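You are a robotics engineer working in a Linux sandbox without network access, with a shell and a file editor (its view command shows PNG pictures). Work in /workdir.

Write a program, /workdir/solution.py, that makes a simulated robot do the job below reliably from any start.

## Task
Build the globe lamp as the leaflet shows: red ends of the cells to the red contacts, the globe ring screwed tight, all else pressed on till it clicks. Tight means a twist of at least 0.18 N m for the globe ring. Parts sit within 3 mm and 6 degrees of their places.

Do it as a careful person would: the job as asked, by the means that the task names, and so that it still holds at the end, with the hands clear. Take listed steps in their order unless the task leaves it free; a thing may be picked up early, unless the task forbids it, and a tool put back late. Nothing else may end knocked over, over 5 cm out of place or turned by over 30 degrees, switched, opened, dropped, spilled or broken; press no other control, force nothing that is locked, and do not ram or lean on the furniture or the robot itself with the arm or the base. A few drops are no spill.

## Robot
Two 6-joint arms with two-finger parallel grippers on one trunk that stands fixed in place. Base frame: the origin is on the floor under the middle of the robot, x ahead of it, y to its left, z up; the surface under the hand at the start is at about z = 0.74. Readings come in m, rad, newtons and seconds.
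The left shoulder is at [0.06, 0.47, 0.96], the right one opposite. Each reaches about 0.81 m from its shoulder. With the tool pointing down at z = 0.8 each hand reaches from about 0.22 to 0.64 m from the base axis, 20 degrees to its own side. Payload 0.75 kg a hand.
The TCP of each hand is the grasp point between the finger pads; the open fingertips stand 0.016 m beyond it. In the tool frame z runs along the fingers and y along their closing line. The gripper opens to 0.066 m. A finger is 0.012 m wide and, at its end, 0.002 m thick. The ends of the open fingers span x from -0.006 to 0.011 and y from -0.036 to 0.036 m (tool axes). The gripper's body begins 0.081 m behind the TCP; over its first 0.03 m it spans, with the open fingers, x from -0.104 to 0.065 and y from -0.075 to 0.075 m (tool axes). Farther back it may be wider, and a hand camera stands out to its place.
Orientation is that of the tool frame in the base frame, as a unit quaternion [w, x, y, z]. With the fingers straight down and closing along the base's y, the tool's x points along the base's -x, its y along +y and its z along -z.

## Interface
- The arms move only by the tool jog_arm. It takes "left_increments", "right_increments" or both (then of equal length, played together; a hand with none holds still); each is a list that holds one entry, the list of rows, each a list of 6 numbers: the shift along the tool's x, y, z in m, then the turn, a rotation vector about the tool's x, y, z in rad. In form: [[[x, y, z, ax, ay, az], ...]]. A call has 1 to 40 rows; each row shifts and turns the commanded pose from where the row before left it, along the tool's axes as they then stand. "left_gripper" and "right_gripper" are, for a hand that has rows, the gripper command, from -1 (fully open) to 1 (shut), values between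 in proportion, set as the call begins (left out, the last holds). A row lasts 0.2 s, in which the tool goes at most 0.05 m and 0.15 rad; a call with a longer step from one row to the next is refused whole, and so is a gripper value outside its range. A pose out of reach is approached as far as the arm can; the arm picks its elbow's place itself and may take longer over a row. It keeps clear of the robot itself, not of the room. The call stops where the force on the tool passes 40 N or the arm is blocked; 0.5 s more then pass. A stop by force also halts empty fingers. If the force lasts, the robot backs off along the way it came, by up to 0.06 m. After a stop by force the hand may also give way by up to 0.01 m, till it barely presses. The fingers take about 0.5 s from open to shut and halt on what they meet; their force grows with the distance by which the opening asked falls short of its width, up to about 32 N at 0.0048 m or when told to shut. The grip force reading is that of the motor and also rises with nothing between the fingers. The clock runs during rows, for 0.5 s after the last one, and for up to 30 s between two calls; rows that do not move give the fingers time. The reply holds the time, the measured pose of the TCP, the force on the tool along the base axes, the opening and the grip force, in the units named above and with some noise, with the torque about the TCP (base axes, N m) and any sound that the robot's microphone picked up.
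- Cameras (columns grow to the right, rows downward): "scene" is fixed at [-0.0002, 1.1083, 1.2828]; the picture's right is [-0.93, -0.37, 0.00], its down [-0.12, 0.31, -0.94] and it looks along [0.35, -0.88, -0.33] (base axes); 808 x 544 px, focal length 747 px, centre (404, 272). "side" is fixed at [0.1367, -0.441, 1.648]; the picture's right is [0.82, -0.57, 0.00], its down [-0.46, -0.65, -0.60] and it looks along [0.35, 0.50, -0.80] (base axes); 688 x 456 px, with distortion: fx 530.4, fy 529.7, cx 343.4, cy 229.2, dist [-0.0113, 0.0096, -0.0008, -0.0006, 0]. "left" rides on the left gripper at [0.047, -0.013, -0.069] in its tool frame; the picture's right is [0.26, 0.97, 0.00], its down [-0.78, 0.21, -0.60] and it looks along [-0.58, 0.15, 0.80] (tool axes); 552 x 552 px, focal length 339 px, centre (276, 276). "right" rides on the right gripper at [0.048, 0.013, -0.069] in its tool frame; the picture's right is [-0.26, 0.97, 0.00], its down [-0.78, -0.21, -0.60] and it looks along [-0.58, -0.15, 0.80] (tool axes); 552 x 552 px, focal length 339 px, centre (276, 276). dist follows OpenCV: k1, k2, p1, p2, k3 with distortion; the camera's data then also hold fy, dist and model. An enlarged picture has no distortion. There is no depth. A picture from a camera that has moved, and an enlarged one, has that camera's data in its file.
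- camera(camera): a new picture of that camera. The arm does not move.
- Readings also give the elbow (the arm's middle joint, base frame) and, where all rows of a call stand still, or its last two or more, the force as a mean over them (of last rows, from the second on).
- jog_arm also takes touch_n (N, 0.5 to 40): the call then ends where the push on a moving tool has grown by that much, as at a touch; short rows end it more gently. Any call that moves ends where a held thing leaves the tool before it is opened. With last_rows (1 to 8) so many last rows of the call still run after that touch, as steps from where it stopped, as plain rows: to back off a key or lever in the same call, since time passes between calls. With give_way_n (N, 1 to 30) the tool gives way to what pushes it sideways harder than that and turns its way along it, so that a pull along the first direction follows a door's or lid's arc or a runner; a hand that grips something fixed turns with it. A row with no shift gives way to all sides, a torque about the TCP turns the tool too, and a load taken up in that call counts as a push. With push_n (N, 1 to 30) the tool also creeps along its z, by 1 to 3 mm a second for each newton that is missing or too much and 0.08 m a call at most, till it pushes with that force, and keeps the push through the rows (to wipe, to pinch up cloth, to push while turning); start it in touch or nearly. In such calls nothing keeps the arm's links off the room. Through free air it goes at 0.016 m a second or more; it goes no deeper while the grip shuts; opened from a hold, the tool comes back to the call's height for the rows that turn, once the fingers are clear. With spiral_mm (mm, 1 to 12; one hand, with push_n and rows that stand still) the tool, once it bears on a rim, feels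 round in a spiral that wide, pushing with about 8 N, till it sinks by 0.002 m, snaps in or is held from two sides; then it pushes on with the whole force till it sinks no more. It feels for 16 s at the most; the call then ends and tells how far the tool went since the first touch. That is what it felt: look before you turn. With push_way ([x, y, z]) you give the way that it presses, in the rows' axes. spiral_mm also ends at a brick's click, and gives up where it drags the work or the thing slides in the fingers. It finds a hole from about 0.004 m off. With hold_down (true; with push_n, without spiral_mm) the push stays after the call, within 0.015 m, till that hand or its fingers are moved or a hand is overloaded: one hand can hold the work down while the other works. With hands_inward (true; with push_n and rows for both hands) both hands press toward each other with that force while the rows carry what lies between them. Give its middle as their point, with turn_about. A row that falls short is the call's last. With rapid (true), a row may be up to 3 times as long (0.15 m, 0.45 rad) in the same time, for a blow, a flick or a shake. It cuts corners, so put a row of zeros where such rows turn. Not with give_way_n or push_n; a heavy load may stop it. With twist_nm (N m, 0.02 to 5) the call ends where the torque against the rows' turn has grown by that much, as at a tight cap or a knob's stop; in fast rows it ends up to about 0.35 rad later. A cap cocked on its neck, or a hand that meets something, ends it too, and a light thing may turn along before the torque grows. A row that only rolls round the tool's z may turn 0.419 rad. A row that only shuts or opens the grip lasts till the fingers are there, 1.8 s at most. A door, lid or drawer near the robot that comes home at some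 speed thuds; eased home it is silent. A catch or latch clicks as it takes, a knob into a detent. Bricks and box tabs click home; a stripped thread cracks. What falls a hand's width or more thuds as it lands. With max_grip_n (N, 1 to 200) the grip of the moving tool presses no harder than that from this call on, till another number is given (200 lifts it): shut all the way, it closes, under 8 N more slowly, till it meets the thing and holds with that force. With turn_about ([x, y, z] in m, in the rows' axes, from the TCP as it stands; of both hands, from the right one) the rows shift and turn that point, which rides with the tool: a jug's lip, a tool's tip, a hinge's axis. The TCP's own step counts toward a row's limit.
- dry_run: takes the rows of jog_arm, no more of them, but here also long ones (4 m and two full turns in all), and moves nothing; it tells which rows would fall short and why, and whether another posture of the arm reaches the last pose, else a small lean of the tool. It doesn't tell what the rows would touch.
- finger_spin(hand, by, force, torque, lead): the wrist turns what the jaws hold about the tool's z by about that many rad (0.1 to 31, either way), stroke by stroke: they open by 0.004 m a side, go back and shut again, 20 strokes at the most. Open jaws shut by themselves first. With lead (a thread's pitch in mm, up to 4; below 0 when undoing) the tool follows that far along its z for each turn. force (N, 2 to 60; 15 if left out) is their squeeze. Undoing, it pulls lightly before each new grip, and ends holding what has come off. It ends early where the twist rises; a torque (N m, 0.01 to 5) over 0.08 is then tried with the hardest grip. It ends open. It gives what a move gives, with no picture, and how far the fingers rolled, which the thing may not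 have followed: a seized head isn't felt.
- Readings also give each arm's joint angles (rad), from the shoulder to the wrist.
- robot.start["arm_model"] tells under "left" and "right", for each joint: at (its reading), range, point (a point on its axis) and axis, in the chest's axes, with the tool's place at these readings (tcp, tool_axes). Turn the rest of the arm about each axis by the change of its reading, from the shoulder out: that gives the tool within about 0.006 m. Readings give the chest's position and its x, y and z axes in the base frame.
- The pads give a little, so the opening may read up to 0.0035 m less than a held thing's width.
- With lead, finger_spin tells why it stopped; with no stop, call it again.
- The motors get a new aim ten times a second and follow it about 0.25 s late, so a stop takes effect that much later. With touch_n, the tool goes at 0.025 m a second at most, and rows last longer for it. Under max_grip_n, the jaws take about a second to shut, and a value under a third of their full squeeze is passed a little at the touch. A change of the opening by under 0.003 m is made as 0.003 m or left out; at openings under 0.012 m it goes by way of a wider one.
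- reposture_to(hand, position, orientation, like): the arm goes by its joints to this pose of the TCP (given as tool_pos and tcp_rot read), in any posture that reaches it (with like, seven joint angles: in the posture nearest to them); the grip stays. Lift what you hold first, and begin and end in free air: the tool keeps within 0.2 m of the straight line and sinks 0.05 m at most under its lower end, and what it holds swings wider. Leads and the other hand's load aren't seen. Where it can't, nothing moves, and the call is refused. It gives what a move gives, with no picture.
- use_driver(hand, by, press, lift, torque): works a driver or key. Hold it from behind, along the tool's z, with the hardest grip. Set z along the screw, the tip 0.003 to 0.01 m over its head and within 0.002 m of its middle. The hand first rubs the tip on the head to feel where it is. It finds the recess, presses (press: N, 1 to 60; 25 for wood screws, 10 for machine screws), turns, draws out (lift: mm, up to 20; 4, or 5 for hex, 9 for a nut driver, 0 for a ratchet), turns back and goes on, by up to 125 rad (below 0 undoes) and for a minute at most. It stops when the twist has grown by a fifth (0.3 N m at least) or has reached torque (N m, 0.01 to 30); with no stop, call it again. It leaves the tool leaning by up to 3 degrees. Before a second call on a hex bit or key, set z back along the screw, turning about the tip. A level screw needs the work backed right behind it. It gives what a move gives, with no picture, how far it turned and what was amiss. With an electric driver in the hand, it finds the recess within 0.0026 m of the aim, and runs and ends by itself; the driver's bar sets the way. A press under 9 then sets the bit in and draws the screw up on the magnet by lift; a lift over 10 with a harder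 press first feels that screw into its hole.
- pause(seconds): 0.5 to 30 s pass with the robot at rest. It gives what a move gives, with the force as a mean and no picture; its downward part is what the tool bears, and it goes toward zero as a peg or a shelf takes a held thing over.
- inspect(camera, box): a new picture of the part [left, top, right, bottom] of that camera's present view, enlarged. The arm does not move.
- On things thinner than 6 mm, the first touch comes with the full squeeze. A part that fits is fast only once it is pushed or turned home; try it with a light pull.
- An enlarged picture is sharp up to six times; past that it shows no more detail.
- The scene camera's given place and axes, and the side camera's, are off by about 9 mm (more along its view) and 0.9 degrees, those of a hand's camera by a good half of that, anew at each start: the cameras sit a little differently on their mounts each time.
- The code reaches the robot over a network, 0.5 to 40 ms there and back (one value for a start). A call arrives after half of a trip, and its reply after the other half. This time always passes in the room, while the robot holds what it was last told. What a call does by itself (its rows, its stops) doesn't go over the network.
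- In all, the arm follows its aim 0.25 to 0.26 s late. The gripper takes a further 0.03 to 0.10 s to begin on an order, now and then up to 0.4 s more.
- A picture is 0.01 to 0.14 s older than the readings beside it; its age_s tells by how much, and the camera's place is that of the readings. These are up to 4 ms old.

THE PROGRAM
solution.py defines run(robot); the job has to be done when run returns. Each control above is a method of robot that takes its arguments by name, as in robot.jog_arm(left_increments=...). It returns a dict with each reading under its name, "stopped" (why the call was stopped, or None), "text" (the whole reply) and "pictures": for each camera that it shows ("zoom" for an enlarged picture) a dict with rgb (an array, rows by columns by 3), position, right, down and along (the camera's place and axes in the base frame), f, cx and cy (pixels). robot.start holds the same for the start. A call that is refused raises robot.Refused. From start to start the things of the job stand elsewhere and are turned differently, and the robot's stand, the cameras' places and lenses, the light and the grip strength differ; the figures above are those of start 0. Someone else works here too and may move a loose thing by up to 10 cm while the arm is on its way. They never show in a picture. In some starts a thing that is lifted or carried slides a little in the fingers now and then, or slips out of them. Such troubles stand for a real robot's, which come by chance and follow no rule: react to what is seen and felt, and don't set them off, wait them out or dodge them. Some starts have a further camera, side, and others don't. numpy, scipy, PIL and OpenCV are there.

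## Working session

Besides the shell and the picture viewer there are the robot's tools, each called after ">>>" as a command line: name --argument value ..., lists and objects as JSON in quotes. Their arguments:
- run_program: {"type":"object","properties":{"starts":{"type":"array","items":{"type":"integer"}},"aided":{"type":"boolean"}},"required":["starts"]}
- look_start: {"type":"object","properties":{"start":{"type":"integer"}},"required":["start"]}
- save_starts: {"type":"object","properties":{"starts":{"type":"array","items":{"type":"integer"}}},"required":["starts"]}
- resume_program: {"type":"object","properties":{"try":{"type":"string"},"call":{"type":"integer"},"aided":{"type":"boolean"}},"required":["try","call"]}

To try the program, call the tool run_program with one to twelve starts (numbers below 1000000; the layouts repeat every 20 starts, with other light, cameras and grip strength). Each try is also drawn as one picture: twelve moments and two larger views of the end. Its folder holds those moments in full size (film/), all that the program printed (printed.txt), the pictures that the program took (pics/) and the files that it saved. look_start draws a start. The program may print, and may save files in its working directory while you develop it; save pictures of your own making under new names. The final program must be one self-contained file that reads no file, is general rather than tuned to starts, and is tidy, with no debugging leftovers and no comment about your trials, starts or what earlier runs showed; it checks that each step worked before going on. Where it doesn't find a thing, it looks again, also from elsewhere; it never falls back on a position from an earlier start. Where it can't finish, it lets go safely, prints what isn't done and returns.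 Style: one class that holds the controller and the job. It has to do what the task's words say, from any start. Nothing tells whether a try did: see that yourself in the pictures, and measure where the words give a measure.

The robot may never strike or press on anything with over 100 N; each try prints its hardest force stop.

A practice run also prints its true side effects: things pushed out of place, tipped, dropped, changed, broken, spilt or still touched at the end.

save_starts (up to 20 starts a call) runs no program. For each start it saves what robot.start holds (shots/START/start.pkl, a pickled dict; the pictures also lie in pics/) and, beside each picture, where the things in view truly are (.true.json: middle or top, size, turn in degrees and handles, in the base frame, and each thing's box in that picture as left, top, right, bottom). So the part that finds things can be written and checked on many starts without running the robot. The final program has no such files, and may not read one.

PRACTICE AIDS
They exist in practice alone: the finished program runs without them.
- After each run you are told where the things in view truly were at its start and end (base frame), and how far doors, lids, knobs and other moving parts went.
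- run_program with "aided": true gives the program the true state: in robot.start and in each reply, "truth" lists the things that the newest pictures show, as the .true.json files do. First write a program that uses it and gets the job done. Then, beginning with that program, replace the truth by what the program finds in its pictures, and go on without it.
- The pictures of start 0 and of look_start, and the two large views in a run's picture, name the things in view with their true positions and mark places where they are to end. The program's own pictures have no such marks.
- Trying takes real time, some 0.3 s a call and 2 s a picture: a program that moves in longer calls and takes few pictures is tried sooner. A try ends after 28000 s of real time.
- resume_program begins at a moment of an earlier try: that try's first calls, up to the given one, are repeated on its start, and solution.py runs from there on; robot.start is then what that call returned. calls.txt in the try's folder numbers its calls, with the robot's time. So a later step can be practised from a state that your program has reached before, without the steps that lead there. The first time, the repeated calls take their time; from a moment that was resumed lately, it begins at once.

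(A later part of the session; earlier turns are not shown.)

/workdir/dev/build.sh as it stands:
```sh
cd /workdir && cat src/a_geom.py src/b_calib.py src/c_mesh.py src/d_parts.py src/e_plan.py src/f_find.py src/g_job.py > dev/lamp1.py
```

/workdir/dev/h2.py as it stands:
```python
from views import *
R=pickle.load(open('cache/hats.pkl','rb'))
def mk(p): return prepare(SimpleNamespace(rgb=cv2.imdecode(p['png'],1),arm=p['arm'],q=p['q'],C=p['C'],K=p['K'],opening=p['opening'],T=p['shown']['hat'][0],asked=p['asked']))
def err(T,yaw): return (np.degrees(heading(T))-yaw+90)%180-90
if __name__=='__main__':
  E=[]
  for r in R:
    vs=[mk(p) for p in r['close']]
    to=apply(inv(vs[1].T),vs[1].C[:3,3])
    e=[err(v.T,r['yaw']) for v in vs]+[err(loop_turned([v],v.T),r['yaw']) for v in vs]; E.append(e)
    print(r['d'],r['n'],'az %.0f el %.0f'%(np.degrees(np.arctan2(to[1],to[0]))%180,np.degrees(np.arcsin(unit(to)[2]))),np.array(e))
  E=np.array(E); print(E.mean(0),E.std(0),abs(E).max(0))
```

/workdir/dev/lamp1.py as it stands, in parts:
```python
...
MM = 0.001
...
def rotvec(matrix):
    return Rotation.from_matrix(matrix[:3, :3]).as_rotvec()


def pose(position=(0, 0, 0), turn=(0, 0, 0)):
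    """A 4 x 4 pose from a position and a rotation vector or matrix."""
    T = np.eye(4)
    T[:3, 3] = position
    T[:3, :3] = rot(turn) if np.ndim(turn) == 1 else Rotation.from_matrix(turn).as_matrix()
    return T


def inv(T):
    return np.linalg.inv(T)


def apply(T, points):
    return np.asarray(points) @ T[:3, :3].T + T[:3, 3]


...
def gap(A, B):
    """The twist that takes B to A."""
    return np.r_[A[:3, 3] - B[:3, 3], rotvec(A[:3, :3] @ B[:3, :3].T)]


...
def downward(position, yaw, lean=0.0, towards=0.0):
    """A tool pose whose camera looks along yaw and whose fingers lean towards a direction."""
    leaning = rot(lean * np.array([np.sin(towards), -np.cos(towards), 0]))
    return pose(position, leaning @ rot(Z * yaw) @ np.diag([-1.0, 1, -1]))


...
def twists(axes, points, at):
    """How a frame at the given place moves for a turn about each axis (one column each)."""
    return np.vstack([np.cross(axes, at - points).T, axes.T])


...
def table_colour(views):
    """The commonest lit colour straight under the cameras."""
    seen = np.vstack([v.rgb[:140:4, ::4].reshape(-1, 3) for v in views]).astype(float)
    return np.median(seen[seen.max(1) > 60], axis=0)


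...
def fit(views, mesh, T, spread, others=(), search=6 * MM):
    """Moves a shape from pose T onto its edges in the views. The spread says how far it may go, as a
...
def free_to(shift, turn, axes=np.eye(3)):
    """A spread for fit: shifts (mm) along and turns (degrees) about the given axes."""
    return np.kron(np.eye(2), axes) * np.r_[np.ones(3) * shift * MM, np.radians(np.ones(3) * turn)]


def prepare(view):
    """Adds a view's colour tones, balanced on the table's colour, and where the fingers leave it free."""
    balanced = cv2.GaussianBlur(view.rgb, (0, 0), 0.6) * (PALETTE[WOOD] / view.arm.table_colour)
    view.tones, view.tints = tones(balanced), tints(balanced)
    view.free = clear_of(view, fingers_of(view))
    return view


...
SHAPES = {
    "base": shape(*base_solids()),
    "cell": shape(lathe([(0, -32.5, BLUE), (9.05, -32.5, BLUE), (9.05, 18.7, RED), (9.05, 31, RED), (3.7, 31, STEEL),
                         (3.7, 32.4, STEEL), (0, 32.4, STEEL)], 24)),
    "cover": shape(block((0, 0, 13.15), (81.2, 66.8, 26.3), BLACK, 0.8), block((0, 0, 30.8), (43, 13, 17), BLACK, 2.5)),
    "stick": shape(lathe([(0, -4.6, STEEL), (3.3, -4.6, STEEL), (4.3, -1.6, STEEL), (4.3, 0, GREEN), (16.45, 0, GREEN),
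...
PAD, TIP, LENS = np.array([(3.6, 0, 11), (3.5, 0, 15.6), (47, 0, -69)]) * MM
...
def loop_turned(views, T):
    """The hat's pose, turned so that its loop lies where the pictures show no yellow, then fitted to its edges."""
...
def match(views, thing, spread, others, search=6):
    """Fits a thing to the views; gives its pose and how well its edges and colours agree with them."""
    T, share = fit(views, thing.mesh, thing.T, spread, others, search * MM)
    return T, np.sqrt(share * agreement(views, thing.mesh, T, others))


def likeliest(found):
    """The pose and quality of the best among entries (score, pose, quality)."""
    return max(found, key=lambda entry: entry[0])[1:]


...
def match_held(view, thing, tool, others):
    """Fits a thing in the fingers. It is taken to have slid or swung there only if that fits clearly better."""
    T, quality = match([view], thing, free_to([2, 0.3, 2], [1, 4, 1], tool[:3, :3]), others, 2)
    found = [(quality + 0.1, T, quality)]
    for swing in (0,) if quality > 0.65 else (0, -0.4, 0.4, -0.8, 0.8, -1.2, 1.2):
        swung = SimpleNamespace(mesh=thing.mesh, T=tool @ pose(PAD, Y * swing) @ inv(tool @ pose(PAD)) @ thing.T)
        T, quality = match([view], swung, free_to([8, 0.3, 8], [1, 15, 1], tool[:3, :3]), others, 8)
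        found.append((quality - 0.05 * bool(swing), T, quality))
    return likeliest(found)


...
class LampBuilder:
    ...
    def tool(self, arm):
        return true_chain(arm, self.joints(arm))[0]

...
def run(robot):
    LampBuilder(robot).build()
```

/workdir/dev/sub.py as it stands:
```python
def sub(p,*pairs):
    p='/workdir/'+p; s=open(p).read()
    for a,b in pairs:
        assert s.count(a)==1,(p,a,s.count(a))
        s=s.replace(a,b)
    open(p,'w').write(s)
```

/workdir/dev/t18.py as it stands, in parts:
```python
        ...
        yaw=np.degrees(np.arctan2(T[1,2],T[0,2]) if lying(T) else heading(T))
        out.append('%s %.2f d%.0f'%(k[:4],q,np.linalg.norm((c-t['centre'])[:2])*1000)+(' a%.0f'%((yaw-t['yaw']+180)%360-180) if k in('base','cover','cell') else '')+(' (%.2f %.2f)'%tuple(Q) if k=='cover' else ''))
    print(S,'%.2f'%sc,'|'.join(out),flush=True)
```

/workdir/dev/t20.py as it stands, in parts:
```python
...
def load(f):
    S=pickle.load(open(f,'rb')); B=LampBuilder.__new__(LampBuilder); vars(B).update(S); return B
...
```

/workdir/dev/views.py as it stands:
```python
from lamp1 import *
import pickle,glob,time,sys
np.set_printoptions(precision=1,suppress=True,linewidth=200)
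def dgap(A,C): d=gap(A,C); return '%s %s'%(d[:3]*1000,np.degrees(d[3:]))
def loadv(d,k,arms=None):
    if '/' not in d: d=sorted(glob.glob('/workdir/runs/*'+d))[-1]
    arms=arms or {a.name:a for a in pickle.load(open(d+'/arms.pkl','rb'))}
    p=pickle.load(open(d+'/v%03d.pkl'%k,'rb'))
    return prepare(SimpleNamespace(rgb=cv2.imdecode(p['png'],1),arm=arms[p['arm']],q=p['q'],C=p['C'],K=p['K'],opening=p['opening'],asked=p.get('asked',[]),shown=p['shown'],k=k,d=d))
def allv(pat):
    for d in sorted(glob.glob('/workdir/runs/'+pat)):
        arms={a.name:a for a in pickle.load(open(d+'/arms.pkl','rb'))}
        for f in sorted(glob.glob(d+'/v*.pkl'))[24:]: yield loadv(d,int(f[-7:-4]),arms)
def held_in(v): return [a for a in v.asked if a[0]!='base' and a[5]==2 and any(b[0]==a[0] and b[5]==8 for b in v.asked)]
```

View /workdir/dev/a.jpg

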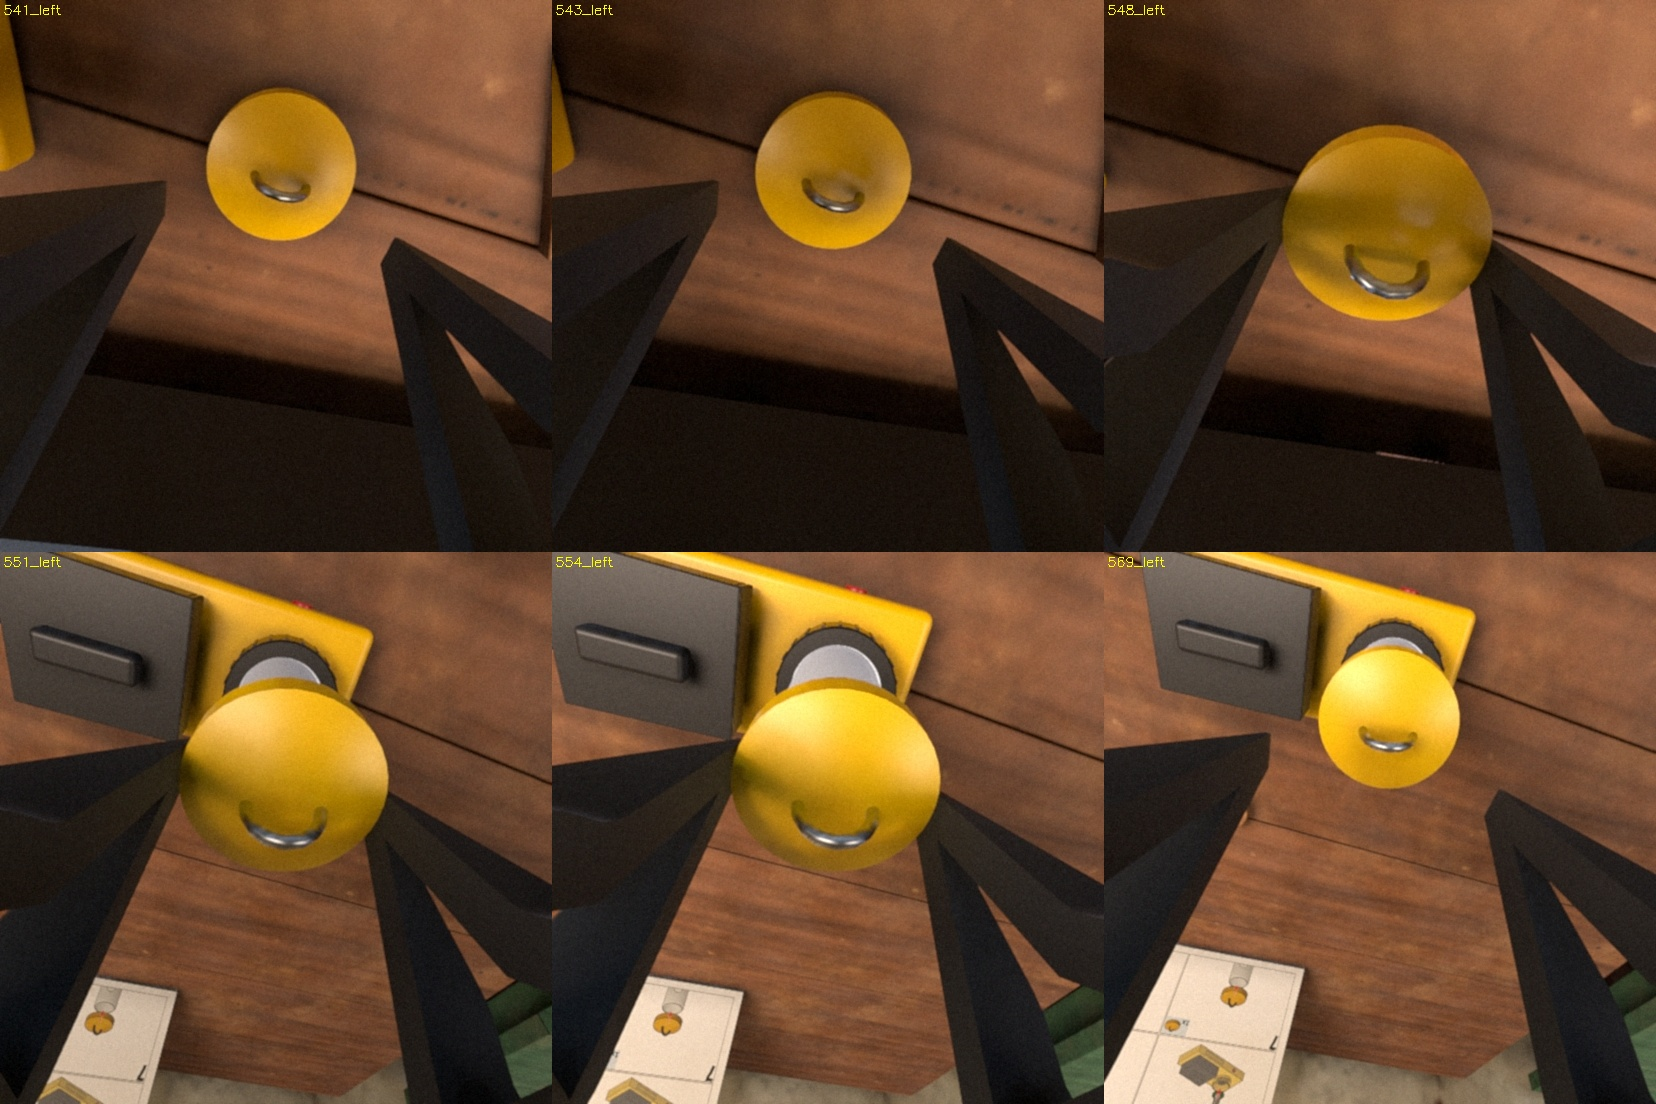

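```bash
cd /workdir/dev; cat > h7.py <<'E'
from h2 import *
import json
m=SHAPES['hat']
arm=next(r['held'][0]['arm'] for r in R if r['held'] and r['held'][0]['arm'].name=='left'); arm.errors=arm.errors*0
for run,ks in(('044_start116',(467,469,473)),('045_start123',(548,551,554))):
    T0=None
    for k in ks:
        j=json.load(open(f'/workdir/runs/{run}/pics/{k}_left.json')); rgb=cv2.imread(f'/workdir/runs/{run}/pics/{k}_left.png')[...,::-1].copy()
        v=SimpleNamespace(rgb=rgb,arm=arm,C=downward((0.4,0,0.9),0)@arm.mount,K=np.array([[j['f'],0,j['cx']-.5],[0,j['f'],j['cy']-.5],[0,0,1]]),opening=0.053)
        if T0 is None: arm.table_colour=table_colour([v])
        prepare(v)
        G=[T0] if T0 is not None else [pose(apply(downward((0.4,0,0.9),0),PAD),Y*l)@pose(-Z*0.007,Z*np.pi/2) for l in np.radians([-24,-12,0,12,24])]
        F=[]
        for T in G:
            for s in(4,2,1): T,q=match([v],SimpleNamespace(mesh=m,T=T),free_to(4,10),[],s)
            F.append((q,T,q))
        T,q=likeliest(F); T0=T if T0 is None else T0
        print(run,k,'q %.2f'%q,'shift',(T-T0)[:3,3]*1000,'turn in hat frame',np.degrees(rotvec(inv(T0)@T)))
E
python3 h7.py
cat > h8.py <<'E'
from h2 import *
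from multiprocessing import Pool
m=SHAPES['hat']
def f(w,T,s=2,p=10): return fit([w],m,T,free_to([1,1,0.3],[0.1,0.1,p],T[:3,:3]),search=s*MM)[0]
def test(r):
    hs=[p for p in r['held'] if p['asked'] and p['asked'][0][0]=='held']
    if len(hs)<2: return
    p=hs[1]; w=mk(p); _,_,_,_,tool,others,Tf,q=p['asked'][0]; T=f(w,f(w,Tf)); o=[]
    for off in(-20,-12,12,20):
        T1,_=match_held(w,SimpleNamespace(mesh=m,T=T@pose(turn=Z*np.radians(off))),tool,others)
        o.append([np.degrees(rotvec(inv(T)@A)[2]) for A in(f(w,T1),f(w,T1,3,20),loop_turned([w],T1))])
    return np.array(o)
if __name__=='__main__':
  with Pool(2) as p: A=np.array([o for o in p.map(test,R) if o is not None])
  print(len(A)); print(np.sqrt((A**2).mean(0))); print(abs(A).max(0))
E
OMP_NUM_THREADS=1 timeout 500 python3 h8.py
```

```text
044_start116 467 q 0.90 shift [0. 0. 0.] turn in hat frame [ 0. -0.  0.]
044_start116 469 q 0.87 shift [-0.  -0.  -0.3] turn in hat frame [0.3 0.3 7.6]
044_start116 473 q 0.88 shift [-0.   0.  -0.3] turn in hat frame [0.4 0.3 7.2]
045_start123 548 q 0.86 shift [0. 0. 0.] turn in hat frame [ 0.  0. -0.]
045_start123 551 q 0.73 shift [ 0.1  0.2 -0.5] turn in hat frame [ 0.3 -0.   9.7]
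045_start123 554 q 0.75 shift [ 0.2  0.2 -0.5] turn in hat frame [0.2 0.1 9.9]
33
[[ 3.7  2.9 15.6]
 [ 3.1  2.8 15.8]
 [ 4.4  4.4 16.6]
 [ 8.   6.4 20.1]]
[[10.7  9.8 80.4]
 [ 7.2  7.4 81.3]
 [ 8.6  8.8 81.8]
 [23.4 11.8 81.7]]
```

```bash
cd /workdir/dev; cat > h9.py <<'E'
from h2 import *
from multiprocessing import Pool
m=SHAPES['hat']
def g(w,T,tool,others,s=2,p=0.25):
    return match([w],SimpleNamespace(mesh=m,T=T),np.c_[free_to([2,0.3,2],[1,4,1],tool[:3,:3]),np.r_[0,0,0,p*T[:3,2]]],others,s)
def test(r):
    hs=[p for p in r['held'] if p['asked'] and p['asked'][0][0]=='held']
    if len(hs)<2: return
    p=hs[1]; w=mk(p); _,_,_,_,tool,others,Tf,q=p['asked'][0]; T=Tf
    for _ in range(3): T,_=g(w,T,tool,others)
    o=[]
    for off in(-25,-15,-8,8,15,25):
        S=T@pose(turn=Z*np.radians(off))
        a,_=g(w,S,tool,others); b,_=g(w,a,tool,others); c,_=g(w,b,tool,others)
        d=max((g(w,S@pose(turn=Z*k),tool,others) for k in(0,-0.25,0.25)),key=lambda x:x[1])[0]
        o.append([np.degrees(rotvec(inv(T)@A)[2]) for A in(a,b,c,d)]+[np.degrees(np.linalg.norm(rotvec(inv(T)@A)[:2])) for A in(a,b)]+[1000*np.linalg.norm(gap(T,A)[:3]) for A in(a,b)])
    return np.array(o)
if __name__=='__main__':
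  with Pool(2) as p: A=np.array([o for o in p.map(test,R) if o is not None])
  print(len(A)); print(np.sqrt((A**2).mean(0))); print(abs(A).max(0))
E
time OMP_NUM_THREADS=1 timeout 560 python3 h9.py
```

```text
33
[[1.2 0.5 0.6 0.9 0.1 0.1 0.1 0. ]
 [0.5 0.5 0.4 0.3 0.1 0.1 0.  0. ]
 [0.5 0.5 0.5 0.5 0.1 0.1 0.  0. ]
 [0.3 0.4 0.5 0.5 0.1 0.1 0.  0. ]
 [0.9 0.5 0.2 0.8 0.2 0.1 0.  0. ]
 [4.1 4.  4.  1.1 0.3 0.4 0.1 0.1]]
[[ 5.1  2.7  2.7  4.5  0.3  0.2  0.2  0.1]
 [ 2.4  1.9  0.8  0.9  0.3  0.3  0.1  0.1]
 [ 2.4  2.2  2.4  2.   0.2  0.2  0.2  0.2]
 [ 1.2  1.7  2.2  1.6  0.2  0.2  0.1  0.1]
 [ 3.8  2.   0.7  2.3  0.7  0.3  0.1  0.1]
 [22.1 22.8 22.7  5.5  1.7  1.9  0.3  0.4]]
real	9m14.227s
user	17m3.531s
sys	0m1.122s
```

```bash
cd /workdir/dev; cp lamp1.py lamp_045.py; python3 - <<'E'
from sub import sub
sub('src/f_find.py',
('''    """Fits a thing in the fingers. It is taken to have slid or swung there only if that fits clearly better."""
    T, quality = match([view], thing, free_to([2, 0.3, 2], [1, 4, 1], tool[:3, :3]), others, 2)
''','''    """Fits a thing in the fingers. It is taken to have slid or swung there only if that fits clearly better.
    The base and the hat are held where they are round, so they may also have rolled between the pads."""
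    roll = twists(thing.T[None, :3, 2], apply(tool, PAD), thing.T[:3, 3]) * 0.25 * (thing.kind in ("base", "hat"))
    T, quality = match([view], thing, np.c_[free_to([2, 0.3, 2], [1, 4, 1], tool[:3, :3]), roll], others, 2)
'''),
("match([view], swung, free_to([8, 0.3, 8], [1, 15, 1], tool[:3, :3]), others, 8)","match([view], swung, np.c_[free_to([8, 0.3, 8], [1, 15, 1], tool[:3, :3]), roll], others, 8)"))
E
sh build.sh; awk 'length>120' lamp1.py
cat > h10.py <<'E'
from views import *
import re,lamp_045 as O
from multiprocessing import Pool
J=[]
for f in sorted(glob.glob('/workdir/runs/0[34]*/log.txt')):
    for k in re.findall(r'held base pic \[(\d+)\]',open(f).read()): J.append((f[:-8],int(k)))
def test(j):
    try: v=loadv(*j)
    except Exception: return
    _,kind,mesh,T,tool,others,_,_=next(a for a in v.asked if a[0]=='held'); th=SimpleNamespace(kind=kind,mesh=mesh,T=T)
    A,qa=O.match_held(v,th,tool,others); B,qb=match_held(v,th,tool,others); n=pose((-0.05,0,0.034))
    return j[0][14:],j[1],qa,qb,gap(A@n,T@n),gap(B@n,T@n)
if __name__=='__main__':
  print(len(J)); Q=[]
  with Pool(2) as p:
    for o in p.imap(test,J):
        if not o: continue
        Q.append(o[2:4]); s=np.repeat([1000,57.3],3)
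        if abs(o[2]-o[3])>0.04 or abs((o[4]-o[5])*s).max()>1.5: print(*o[:2],'%.2f %.2f'%o[2:4],o[4]*s,o[5]*s,flush=True)
  print(len(Q),np.mean(Q,0)*100)
E
time OMP_NUM_THREADS=1 timeout 560 python3 h10.py
```

```text
101
101 [81.6 81.6]
real	0m55.146s
user	1m47.681s
sys	0m0.634s
```

```bash
cd /workdir; cp dev/lamp1.py solution.py; diff dev/lamp_045.py solution.py
```

```text
1207,1208c1207,1210
<     """Fits a thing in the fingers. It is taken to have slid or swung there only if that fits clearly better."""
<     T, quality = match([view], thing, free_to([2, 0.3, 2], [1, 4, 1], tool[:3, :3]), others, 2)
---
>     """Fits a thing in the fingers. It is taken to have slid or swung there only if that fits clearly better.
>     The base and the hat are held where they are round, so they may also have rolled between the pads."""
>     roll = twists(thing.T[None, :3, 2], apply(tool, PAD), thing.T[:3, 3]) * 0.25 * (thing.kind in ("base", "hat"))
>     T, quality = match([view], thing, np.c_[free_to([2, 0.3, 2], [1, 4, 1], tool[:3, :3]), roll], others, 2)
1212c1214
<         T, quality = match([view], swung, free_to([8, 0.3, 8], [1, 15, 1], tool[:3, :3]), others, 8)
---
>         T, quality = match([view], swung, np.c_[free_to([8, 0.3, 8], [1, 15, 1], tool[:3, :3]), roll], others, 8)
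```

>>> run_program --starts '[116,123,125,126,127,128]' --aided false

```text
start 116: the program ran to its end; ended at 788 s after 431 calls; force stops 0; side effects: none; picture: runs/046_start116/film.png
truly, at the start (base frame, m): lamp base middle [0.474, 0.028, 0.761], turned 11.0 degrees; lamp globe middle [0.567, 0.374, 0.78], turned -60.0 degrees; lamp cell middle [0.484, -0.115, 0.757], turned -63.0 degrees; lamp cell middle [0.524, -0.096, 0.757], turned -63.0 degrees; cell cover middle [0.491, -0.235, 0.759], turned -152.0 degrees; light stick middle [0.619, 0.083, 0.753], turned 58.0 degrees; globe ring middle [0.406, 0.331, 0.749], turned 50.0 degrees; lamp hat middle [0.592, 0.258, 0.756], turned -116.0 degrees; cell rest middle [0.502, -0.106, 0.746], turned -63.0 degrees; wooden ring middle [0.409, 0.235, 0.745], turned -84.0 degrees
truly, at the end (base frame, m): lamp base middle [0.31, 0.01, 0.761], turned -89.0 degrees; lamp globe middle [0.31, 0.06, 0.817], turned -160.0 degrees; lamp cell middle [0.329, -0.028, 0.776], turned -88.0 degrees; lamp cell middle [0.295, -0.029, 0.777], turned -88.0 degrees; cell cover middle [0.312, -0.028, 0.784], turned -88.0 degrees; light stick middle [0.31, 0.06, 0.791], turned 87.0 degrees; globe ring middle [0.31, 0.06, 0.779], turned 12.0 degrees; lamp hat middle [0.31, 0.06, 0.865], turned -90.0 degrees; wooden ring middle [0.409, 0.235, 0.745], turned -84.0 degrees
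Trouble: the globe is not where it was
The lamp is built.

start 123: the program ran to its end; ended at 897 s after 483 calls; force stops 0; side effects: none; picture: runs/046_start123/film.png
truly, at the start (base frame, m): lamp base middle [0.36, 0.245, 0.761], turned 22.0 degrees; lamp globe middle [0.579, 0.102, 0.78], turned -63.0 degrees; lamp cell middle [0.311, -0.158, 0.757], turned -55.0 degrees; lamp cell middle [0.347, -0.133, 0.757], turned -55.0 degrees; cell cover middle [0.596, -0.125, 0.759], turned 178.0 degrees; light stick middle [0.505, -0.153, 0.753], turned 3.0 degrees; globe ring middle [0.308, -0.015, 0.749], turned 69.0 degrees; lamp hat middle [0.482, -0.048, 0.756], turned -38.0 degrees; cell rest middle [0.328, -0.146, 0.746], turned -55.0 degrees; wooden ring middle [0.448, 0.099, 0.745], turned -93.0 degrees
truly, at the end (base frame, m): lamp base middle [0.329, 0.155, 0.761], turned -113.0 degrees; lamp globe middle [0.349, 0.201, 0.817], turned -24.0 degrees; lamp cell middle [0.299, 0.127, 0.776], turned -113.0 degrees; lamp cell middle [0.33, 0.113, 0.776], turned -113.0 degrees; cell cover middle [0.314, 0.12, 0.784], turned -113.0 degrees; light stick middle [0.349, 0.201, 0.79], turned 9.0 degrees; globe ring middle [0.349, 0.201, 0.779], turned 167.0 degrees; lamp hat middle [0.349, 0.201, 0.865], turned -115.0 degrees; cell rest middle [0.329, -0.145, 0.746], turned -55.0 degrees
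The lamp is built.

start 125: the program ran to its end; ended at 870 s after 490 calls; force stops 0; side effects: none; picture: runs/046_start125/film.png
truly, at the start (base frame, m): lamp base middle [0.543, -0.01, 0.761], turned 44.0 degrees; lamp globe middle [0.3, 0.079, 0.78], turned 46.0 degrees; lamp cell middle [0.439, -0.186, 0.757], turned -99.0 degrees; lamp cell middle [0.482, -0.193, 0.757], turned -99.0 degrees; cell cover middle [0.367, -0.022, 0.759], turned -64.0 degrees; light stick middle [0.56, 0.17, 0.753], turned -77.0 degrees; globe ring middle [0.527, 0.284, 0.749], turned 88.0 degrees; lamp hat middle [0.412, 0.274, 0.756], turned 114.0 degrees; wooden ring middle [0.423, 0.166, 0.745], turned -86.0 degrees; cell rest middle [0.459, -0.189, 0.746], turned -99.0 degrees; lamp leaflet middle [0.778, 0.066, 0.873], turned -90.0 degrees
truly, at the end (base frame, m): lamp base middle [0.302, -0.233, 0.761], turned -89.0 degrees; lamp globe middle [0.303, -0.182, 0.817], turned 22.0 degrees; lamp cell middle [0.321, -0.27, 0.776], turned -89.0 degrees; lamp cell middle [0.287, -0.271, 0.776], turned -89.0 degrees; cell cover middle [0.304, -0.271, 0.784], turned -89.0 degrees; light stick middle [0.302, -0.182, 0.791], turned 66.0 degrees; globe ring middle [0.303, -0.183, 0.779], turned -8.0 degrees; lamp hat middle [0.303, -0.182, 0.865], turned 90.0 degrees; cell rest middle [0.459, -0.189, 0.746], turned -99.0 degrees; wooden ring middle [0.423, 0.166, 0.745], turned -86.0 degrees
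The lamp is built.

start 126: the program ran to its end; ended at 766 s after 423 calls; force stops 0; side effects: none; picture: runs/046_start126/film.png
truly, at the start (base frame, m): lamp base middle [0.454, 0.006, 0.761], turned -119.0 degrees; lamp globe middle [0.708, 0.207, 0.78], turned -108.0 degrees; lamp cell middle [0.438, -0.155, 0.757], turned -109.0 degrees; lamp cell middle [0.48, -0.17, 0.757], turned -109.0 degrees; cell cover middle [0.588, -0.328, 0.759], turned 62.0 degrees; light stick middle [0.588, 0.024, 0.753], turned 78.0 degrees; globe ring middle [0.506, 0.303, 0.749], turned 106.0 degrees; lamp hat middle [0.596, 0.28, 0.756], turned -47.0 degrees; cell rest middle [0.458, -0.162, 0.746], turned -109.0 degrees; wooden ring middle [0.493, 0.174, 0.745], turned -91.0 degrees
truly, at the end (base frame, m): lamp base middle [0.33, 0.005, 0.761], turned -89.0 degrees; lamp globe middle [0.33, 0.056, 0.817], turned -164.0 degrees; lamp cell middle [0.315, -0.033, 0.776], turned -89.0 degrees; lamp cell middle [0.349, -0.032, 0.776], turned -89.0 degrees; cell cover middle [0.332, -0.033, 0.784], turned 91.0 degrees; light stick middle [0.33, 0.055, 0.79], turned 65.0 degrees; globe ring middle [0.33, 0.055, 0.779], turned 68.0 degrees; lamp hat middle [0.33, 0.056, 0.865], turned -88.0 degrees
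The lamp is built.

start 127: the program ran to its end; ended at 832 s after 468 calls; force stops 0; side effects: none; picture: runs/046_start127/film.png
truly, at the start (base frame, m): lamp base middle [0.505, 0.023, 0.761], turned -95.0 degrees; lamp globe middle [0.333, 0.336, 0.78], turned 120.0 degrees; lamp cell middle [0.385, -0.163, 0.757], turned -105.0 degrees; lamp cell middle [0.428, -0.174, 0.757], turned -105.0 degrees; cell cover middle [0.525, -0.156, 0.759], turned -62.0 degrees; light stick middle [0.38, 0.039, 0.753], turned -8.0 degrees; globe ring middle [0.626, 0.106, 0.749], turned -16.0 degrees; lamp hat middle [0.326, 0.21, 0.756], turned 19.0 degrees; cell rest middle [0.405, -0.168, 0.746], turned -105.0 degrees; wooden ring middle [0.477, 0.191, 0.745], turned -95.0 degrees
truly, at the end (base frame, m): lamp base middle [0.286, -0.021, 0.761], turned -85.0 degrees; lamp globe middle [0.282, 0.029, 0.817], turned 91.0 degrees; lamp cell middle [0.307, -0.057, 0.776], turned -85.0 degrees; lamp cell middle [0.273, -0.06, 0.776], turned -85.0 degrees; cell cover middle [0.29, -0.058, 0.784], turned -85.0 degrees; light stick middle [0.282, 0.029, 0.791], turned -63.0 degrees; globe ring middle [0.282, 0.029, 0.779], turned -10.0 degrees; lamp hat middle [0.282, 0.029, 0.865], turned -86.0 degrees; cell rest middle [0.405, -0.168, 0.746], turned -105.0 degrees
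The lamp is built.

start 128: the program ran to its end; ended at 774 s after 420 calls; force stops 0; side effects: none; picture: runs/046_start128/film.png
truly, at the start (base frame, m): lamp base middle [0.445, 0.046, 0.761], turned -169.0 degrees; lamp globe middle [0.617, -0.082, 0.78], turned -134.0 degrees; lamp cell middle [0.426, -0.215, 0.757], turned -60.0 degrees; lamp cell middle [0.464, -0.193, 0.757], turned -60.0 degrees; cell cover middle [0.62, -0.235, 0.759], turned 47.0 degrees; light stick middle [0.556, 0.157, 0.753], turned 169.0 degrees; globe ring middle [0.395, 0.277, 0.749], turned -151.0 degrees; lamp hat middle [0.548, 0.325, 0.756], turned -158.0 degrees; cell rest middle [0.444, -0.205, 0.746], turned -60.0 degrees; wooden ring middle [0.441, 0.161, 0.745], turned -87.0 degrees
truly, at the end (base frame, m): lamp base middle [0.339, 0.008, 0.761], turned -83.0 degrees; lamp globe middle [0.334, 0.057, 0.817], turned -105.0 degrees; lamp cell middle [0.328, -0.032, 0.776], turned -83.0 degrees; lamp cell middle [0.362, -0.028, 0.777], turned -83.0 degrees; cell cover middle [0.345, -0.03, 0.784], turned 97.0 degrees; light stick middle [0.334, 0.058, 0.791], turned 38.0 degrees; globe ring middle [0.334, 0.058, 0.779], turned 157.0 degrees; lamp hat middle [0.334, 0.057, 0.865], turned 96.0 degrees; cell rest middle [0.444, -0.205, 0.746], turned -60.0 degrees
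The lamp is built.
```

>>> run_program --starts '[129,131,133,134,135,137]' --aided false

```text
start 129: the program ran to its end; ended at 844 s after 470 calls; force stops 0; side effects: none; picture: runs/047_start129/film.png
truly, at the start (base frame, m): lamp base middle [0.505, 0.105, 0.761], turned 146.0 degrees; lamp globe middle [0.52, 0.286, 0.78], turned -87.0 degrees; lamp cell middle [0.494, -0.114, 0.757], turned -64.0 degrees; lamp cell middle [0.534, -0.095, 0.757], turned -64.0 degrees; cell cover middle [0.645, -0.144, 0.759], turned -71.0 degrees; light stick middle [0.603, 0.43, 0.753], turned -169.0 degrees; globe ring middle [0.325, 0.366, 0.749], turned 125.0 degrees; lamp hat middle [0.657, 0.127, 0.756], turned 62.0 degrees; wooden ring middle [0.454, 0.261, 0.745], turned -83.0 degrees; cell rest middle [0.512, -0.105, 0.746], turned -64.0 degrees; lamp leaflet middle [0.801, 0.197, 0.873], turned -83.0 degrees
truly, at the end (base frame, m): lamp base middle [0.333, 0.014, 0.761], turned -88.0 degrees; lamp globe middle [0.332, 0.064, 0.817], turned -121.0 degrees; lamp cell middle [0.352, -0.024, 0.777], turned -88.0 degrees; lamp cell middle [0.318, -0.025, 0.776], turned -88.0 degrees; cell cover middle [0.335, -0.024, 0.784], turned -88.0 degrees; light stick middle [0.332, 0.064, 0.791], turned 34.0 degrees; globe ring middle [0.332, 0.064, 0.779], turned 139.0 degrees; lamp hat middle [0.332, 0.064, 0.865], turned -88.0 degrees; wooden ring middle [0.454, 0.261, 0.745], turned -83.0 degrees
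The lamp is built.

start 131: the program ran to its end; ended at 794 s after 434 calls; force stops 0; side effects: none; picture: runs/047_start131/film.png
truly, at the start (base frame, m): lamp base middle [0.487, 0.175, 0.761], turned 98.0 degrees; lamp globe middle [0.573, 0.361, 0.78], turned 177.0 degrees; lamp cell middle [0.463, -0.016, 0.757], turned -79.0 degrees; lamp cell middle [0.506, -0.007, 0.757], turned -79.0 degrees; cell cover middle [0.331, 0.046, 0.759], turned 180.0 degrees; light stick middle [0.508, 0.442, 0.753], turned -87.0 degrees; globe ring middle [0.295, 0.164, 0.749], turned -36.0 degrees; lamp hat middle [0.328, 0.497, 0.756], turned -43.0 degrees; cell rest middle [0.483, -0.012, 0.746], turned -79.0 degrees; wooden ring middle [0.379, 0.302, 0.745], turned -79.0 degrees; lamp leaflet middle [0.754, 0.108, 0.873], turned -77.0 degrees
truly, at the end (base frame, m): lamp base middle [0.473, 0.176, 0.761], turned -1.0 degrees; lamp globe middle [0.423, 0.178, 0.817], turned 136.0 degrees; lamp cell middle [0.512, 0.193, 0.776], turned 0.0 degrees; lamp cell middle [0.511, 0.159, 0.776], turned -1.0 degrees; cell cover middle [0.511, 0.176, 0.784], turned 179.0 degrees; light stick middle [0.423, 0.178, 0.79], turned -126.0 degrees; globe ring middle [0.423, 0.178, 0.779], turned -30.0 degrees; lamp hat middle [0.423, 0.178, 0.865], turned -2.0 degrees; wooden ring middle [0.379, 0.302, 0.745], turned -79.0 degrees
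The lamp is built.

start 133: the program ran to its end; ended at 833 s after 457 calls; force stops 0; side effects: none; picture: runs/047_start133/film.png
truly, at the start (base frame, m): lamp base middle [0.546, 0.041, 0.761], turned -98.0 degrees; lamp globe middle [0.639, 0.365, 0.78], turned 78.0 degrees; lamp cell middle [0.394, -0.151, 0.757], turned -68.0 degrees; lamp cell middle [0.435, -0.135, 0.757], turned -68.0 degrees; cell cover middle [0.517, -0.365, 0.759], turned -68.0 degrees; light stick middle [0.649, -0.035, 0.753], turned -50.0 degrees; globe ring middle [0.365, 0.16, 0.749], turned 13.0 degrees; lamp hat middle [0.424, 0.017, 0.756], turned -63.0 degrees; wooden ring middle [0.449, 0.205, 0.745], turned -86.0 degrees; cell rest middle [0.413, -0.144, 0.746], turned -68.0 degrees
truly, at the end (base frame, m): lamp base middle [0.314, 0.002, 0.761], turned -90.0 degrees; lamp globe middle [0.315, 0.052, 0.817], turned 22.0 degrees; lamp cell middle [0.298, -0.035, 0.776], turned -89.0 degrees; lamp cell middle [0.332, -0.036, 0.776], turned -90.0 degrees; cell cover middle [0.315, -0.036, 0.784], turned 90.0 degrees; light stick middle [0.315, 0.053, 0.791], turned -67.0 degrees; globe ring middle [0.315, 0.052, 0.779], turned 10.0 degrees; lamp hat middle [0.315, 0.052, 0.865], turned -90.0 degrees; wooden ring middle [0.449, 0.205, 0.745], turned -86.0 degrees
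The lamp is built.

start 134: the program ran to its end; ended at 913 s after 504 calls; force stops 0; side effects: none; picture: runs/047_start134/film.png
truly, at the start (base frame, m): lamp base middle [0.49, 0.049, 0.761], turned -97.0 degrees; lamp globe middle [0.57, 0.252, 0.78], turned 41.0 degrees; lamp cell middle [0.331, -0.064, 0.757], turned -126.0 degrees; lamp cell middle [0.367, -0.09, 0.757], turned -126.0 degrees; cell cover middle [0.566, -0.159, 0.759], turned 92.0 degrees; light stick middle [0.336, 0.314, 0.753], turned -100.0 degrees; globe ring middle [0.335, 0.145, 0.749], turned 41.0 degrees; lamp hat middle [0.507, 0.394, 0.756], turned 121.0 degrees; cell rest middle [0.348, -0.076, 0.746], turned -126.0 degrees; wooden ring middle [0.433, 0.22, 0.745], turned -91.0 degrees
truly, at the end (base frame, m): lamp base middle [0.333, 0.048, 0.761], turned -174.0 degrees; lamp globe middle [0.383, 0.052, 0.817], turned 23.0 degrees; lamp cell middle [0.294, 0.06, 0.776], turned -174.0 degrees; lamp cell middle [0.297, 0.026, 0.776], turned -173.0 degrees; cell cover middle [0.296, 0.043, 0.784], turned -174.0 degrees; light stick middle [0.383, 0.052, 0.791], turned 75.0 degrees; globe ring middle [0.383, 0.052, 0.779], turned 29.0 degrees; lamp hat middle [0.383, 0.052, 0.865], turned 6.0 degrees; wooden ring middle [0.433, 0.22, 0.745], turned -91.0 degrees
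Trouble: the base has moved in the fingers
Trouble: the cover has moved in the fingers
The lamp is built.

start 135: the program ran to its end; ended at 965 s after 526 calls; force stops 0; side effects: none; picture: runs/047_start135/film.png
truly, at the start (base frame, m): lamp base middle [0.354, -0.076, 0.761], turned -113.0 degrees; lamp globe middle [0.519, -0.242, 0.78], turned 125.0 degrees; lamp cell middle [0.366, -0.303, 0.757], turned -110.0 degrees; lamp cell middle [0.408, -0.318, 0.757], turned -110.0 degrees; cell cover middle [0.45, -0.455, 0.759], turned 104.0 degrees; light stick middle [0.611, 0.017, 0.753], turned -34.0 degrees; globe ring middle [0.538, 0.133, 0.749], turned 157.0 degrees; lamp hat middle [0.64, -0.074, 0.756], turned -96.0 degrees; wooden ring middle [0.462, -0.039, 0.745], turned -101.0 degrees; cell rest middle [0.385, -0.31, 0.746], turned -110.0 degrees
truly, at the end (base frame, m): lamp base middle [0.313, -0.074, 0.761], turned -88.0 degrees; lamp globe middle [0.312, -0.024, 0.817], turned 155.0 degrees; lamp cell middle [0.332, -0.112, 0.776], turned -89.0 degrees; lamp cell middle [0.298, -0.113, 0.777], turned -88.0 degrees; cell cover middle [0.315, -0.112, 0.784], turned -88.0 degrees; light stick middle [0.312, -0.025, 0.791], turned 34.0 degrees; globe ring middle [0.312, -0.024, 0.779], turned -78.0 degrees; lamp hat middle [0.312, -0.024, 0.865], turned -88.0 degrees; cell rest middle [0.387, -0.31, 0.746], turned -109.0 degrees
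Trouble: the cell slipped out of the fingers
Trouble: the ring is not where it was
The lamp is built.

start 137: the program ran to its end; ended at 781 s after 432 calls; force stops 0; side effects: none; picture: runs/047_start137/film.png
truly, at the start (base frame, m): lamp base middle [0.413, 0.118, 0.761], turned -172.0 degrees; lamp globe middle [0.589, 0.261, 0.78], turned 176.0 degrees; lamp cell middle [0.514, -0.073, 0.757], turned -65.0 degrees; lamp cell middle [0.553, -0.054, 0.757], turned -65.0 degrees; cell cover middle [0.382, -0.042, 0.759], turned -17.0 degrees; light stick middle [0.499, 0.51, 0.753], turned 112.0 degrees; globe ring middle [0.509, 0.329, 0.749], turned 12.0 degrees; lamp hat middle [0.384, 0.458, 0.756], turned 91.0 degrees; wooden ring middle [0.429, 0.31, 0.745], turned -79.0 degrees; cell rest middle [0.532, -0.064, 0.746], turned -65.0 degrees; lamp leaflet middle [0.81, 0.176, 0.873], turned -77.0 degrees
truly, at the end (base frame, m): lamp base middle [0.305, 0.055, 0.761], turned -121.0 degrees; lamp globe middle [0.331, 0.098, 0.817], turned 131.0 degrees; lamp cell middle [0.3, 0.014, 0.776], turned -121.0 degrees; lamp cell middle [0.271, 0.031, 0.776], turned -121.0 degrees; cell cover middle [0.286, 0.022, 0.784], turned 59.0 degrees; light stick middle [0.331, 0.098, 0.791], turned 32.0 degrees; globe ring middle [0.331, 0.098, 0.779], turned -41.0 degrees; lamp hat middle [0.331, 0.098, 0.865], turned 60.0 degrees; wooden ring middle [0.429, 0.31, 0.745], turned -79.0 degrees
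The lamp is built.
```

```bash
cd /workdir/dev; cat > h11.py <<'E'
from h2 import *
import json,os
from multiprocessing import Pool
m=SHAPES['hat']
def test(run):
    fs=sorted(glob.glob(run+'/pics/*.png'))[-4:-1]; name=fs[0].split('_')[-1][:-4]
    arm=pickle.load(open('/workdir/runs/043_start112/arms.pkl','rb'))[name=='right']; arm.errors=arm.errors*0
    T0=None; out=run[14:]
    for f in fs:
        j=json.load(open(f[:-3]+'json')); rgb=cv2.imread(f)[...,::-1].copy()
        v=SimpleNamespace(rgb=rgb,arm=arm,C=downward((0.4,0,0.9),0)@arm.mount,K=np.array([[j['f'],0,j['cx']-.5],[0,j['f'],j['cy']-.5],[0,0,1]]),opening=0.053)
        if T0 is None: arm.table_colour=table_colour([v])
        prepare(v)
        G=[T0] if T0 is not None else [pose(apply(downward((0.4,0,0.9),0),PAD),Y*l)@pose(-Z*0.007,Z*a) for l in np.radians([-20,0,20]) for a in np.radians([0,45,90,135])]
        T=max((match([v],SimpleNamespace(mesh=m,T=T),free_to(4,15),[],4) for T in G),key=lambda x:x[1])[0]
        for s in(2,2,1): T,q=match([v],SimpleNamespace(mesh=m,T=T),free_to(4,15),[],s)
        T0=T if T0 is None else T0
        out+=' | q %.2f roll %.1f'%(q,np.degrees(rotvec(inv(T0)@T))[2])
    return out
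if __name__=='__main__':
  with Pool(2) as p:
    for o in p.imap(test,sorted(glob.glob('/workdir/runs/'+sys.argv[1]))): print(o,flush=True)
E
OMP_NUM_THREADS=1 timeout 560 python3 h11.py '04[67]_*'
```

```text
046_start116 | q 0.92 roll -0.0 | q 0.89 roll -3.6 | q 0.88 roll -3.8
046_start123 | q 0.86 roll -0.0 | q 0.71 roll 6.7 | q 0.68 roll 7.2
046_start125 | q 0.87 roll -0.0 | q 0.91 roll -0.3 | q 0.91 roll -0.3
046_start126 | q 0.91 roll -0.0 | q 0.95 roll -0.4 | q 0.93 roll -0.2
046_start127 | q 0.82 roll -0.0 | q 0.83 roll 0.2 | q 0.81 roll 0.3
046_start128 | q 0.94 roll -0.0 | q 0.90 roll 0.2 | q 0.89 roll 0.0
047_start129 | q 0.85 roll 0.0 | q 0.87 roll -0.0 | q 0.87 roll -0.3
047_start131 | q 0.88 roll 0.0 | q 0.84 roll 1.7 | q 0.81 roll 1.4
047_start133 | q 0.94 roll -0.0 | q 0.88 roll 0.3 | q 0.87 roll 0.4
047_start134 | q 0.91 roll 0.0 | q 0.92 roll 0.1 | q 0.91 roll 0.1
047_start135 | q 0.87 roll 0.0 | q 0.85 roll -0.2 | q 0.87 roll 0.5
047_start137 | q 0.78 roll 0.0 | q 0.89 roll 0.2 | q 0.91 roll -0.5
```

View /workdir/runs/047_start135/film.png

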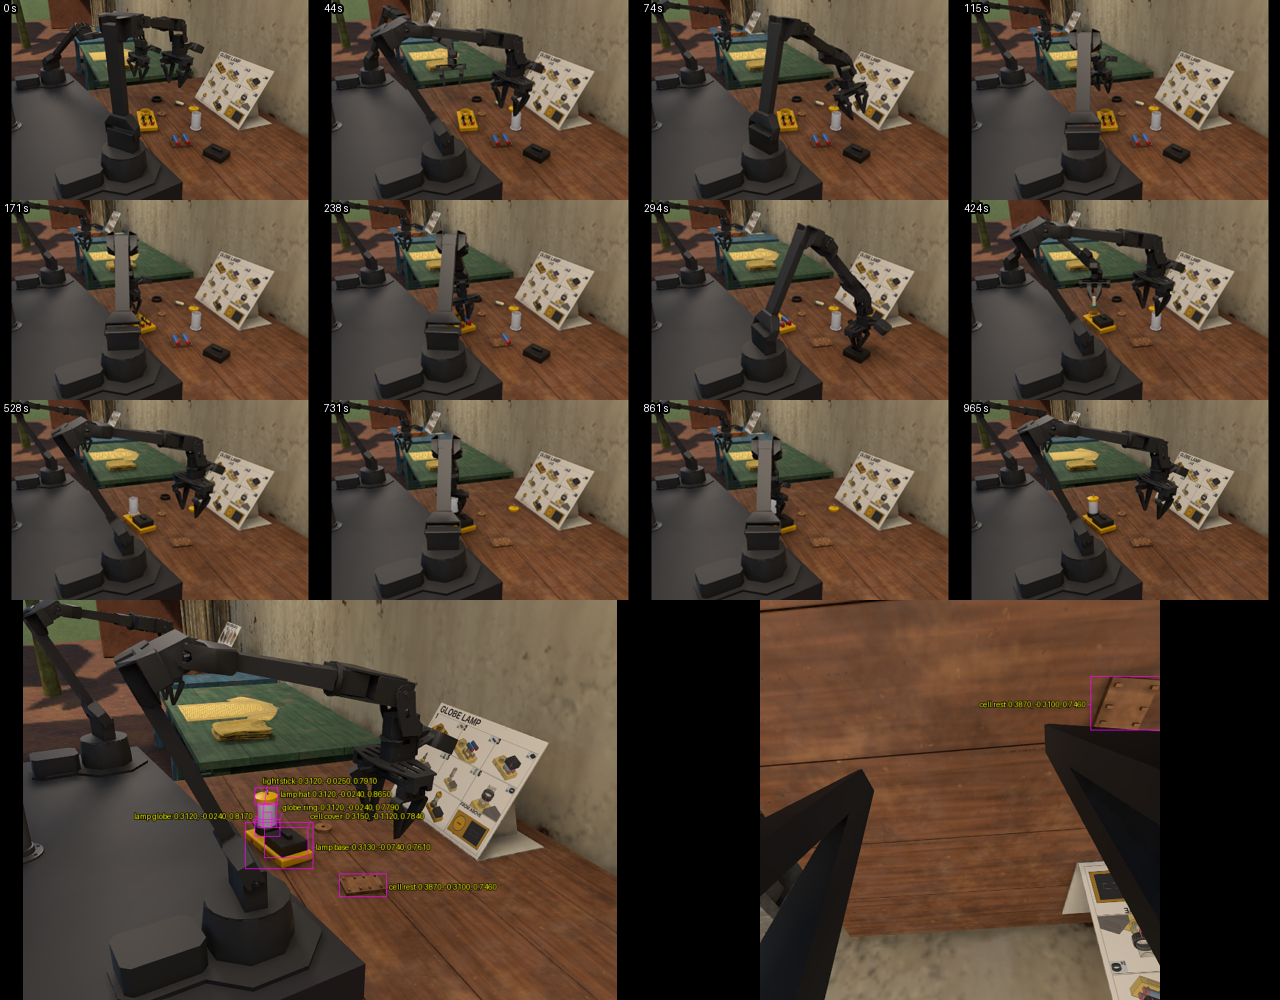

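```bash
cd /workdir; cmp solution.py runs/047_start137/solution.py && cmp solution.py runs/046_start116/solution.py && echo "identical to the tested file"; grep -n "^class \|^import \|^from \|open(\|print(" solution.py
```

```text
identical to the tested file
9:from types import SimpleNamespace
11:import cv2
12:import numpy as np
13:from scipy.spatial import ConvexHull
14:from scipy.spatial.transform import Rotation
1310:class LampBuilder:
1904:                print("Trouble:", trouble)
1922:                print("Trouble:", trouble)
1936:        print("Not done: " + ", ".join(steps) if steps else "The lamp is built.")
```

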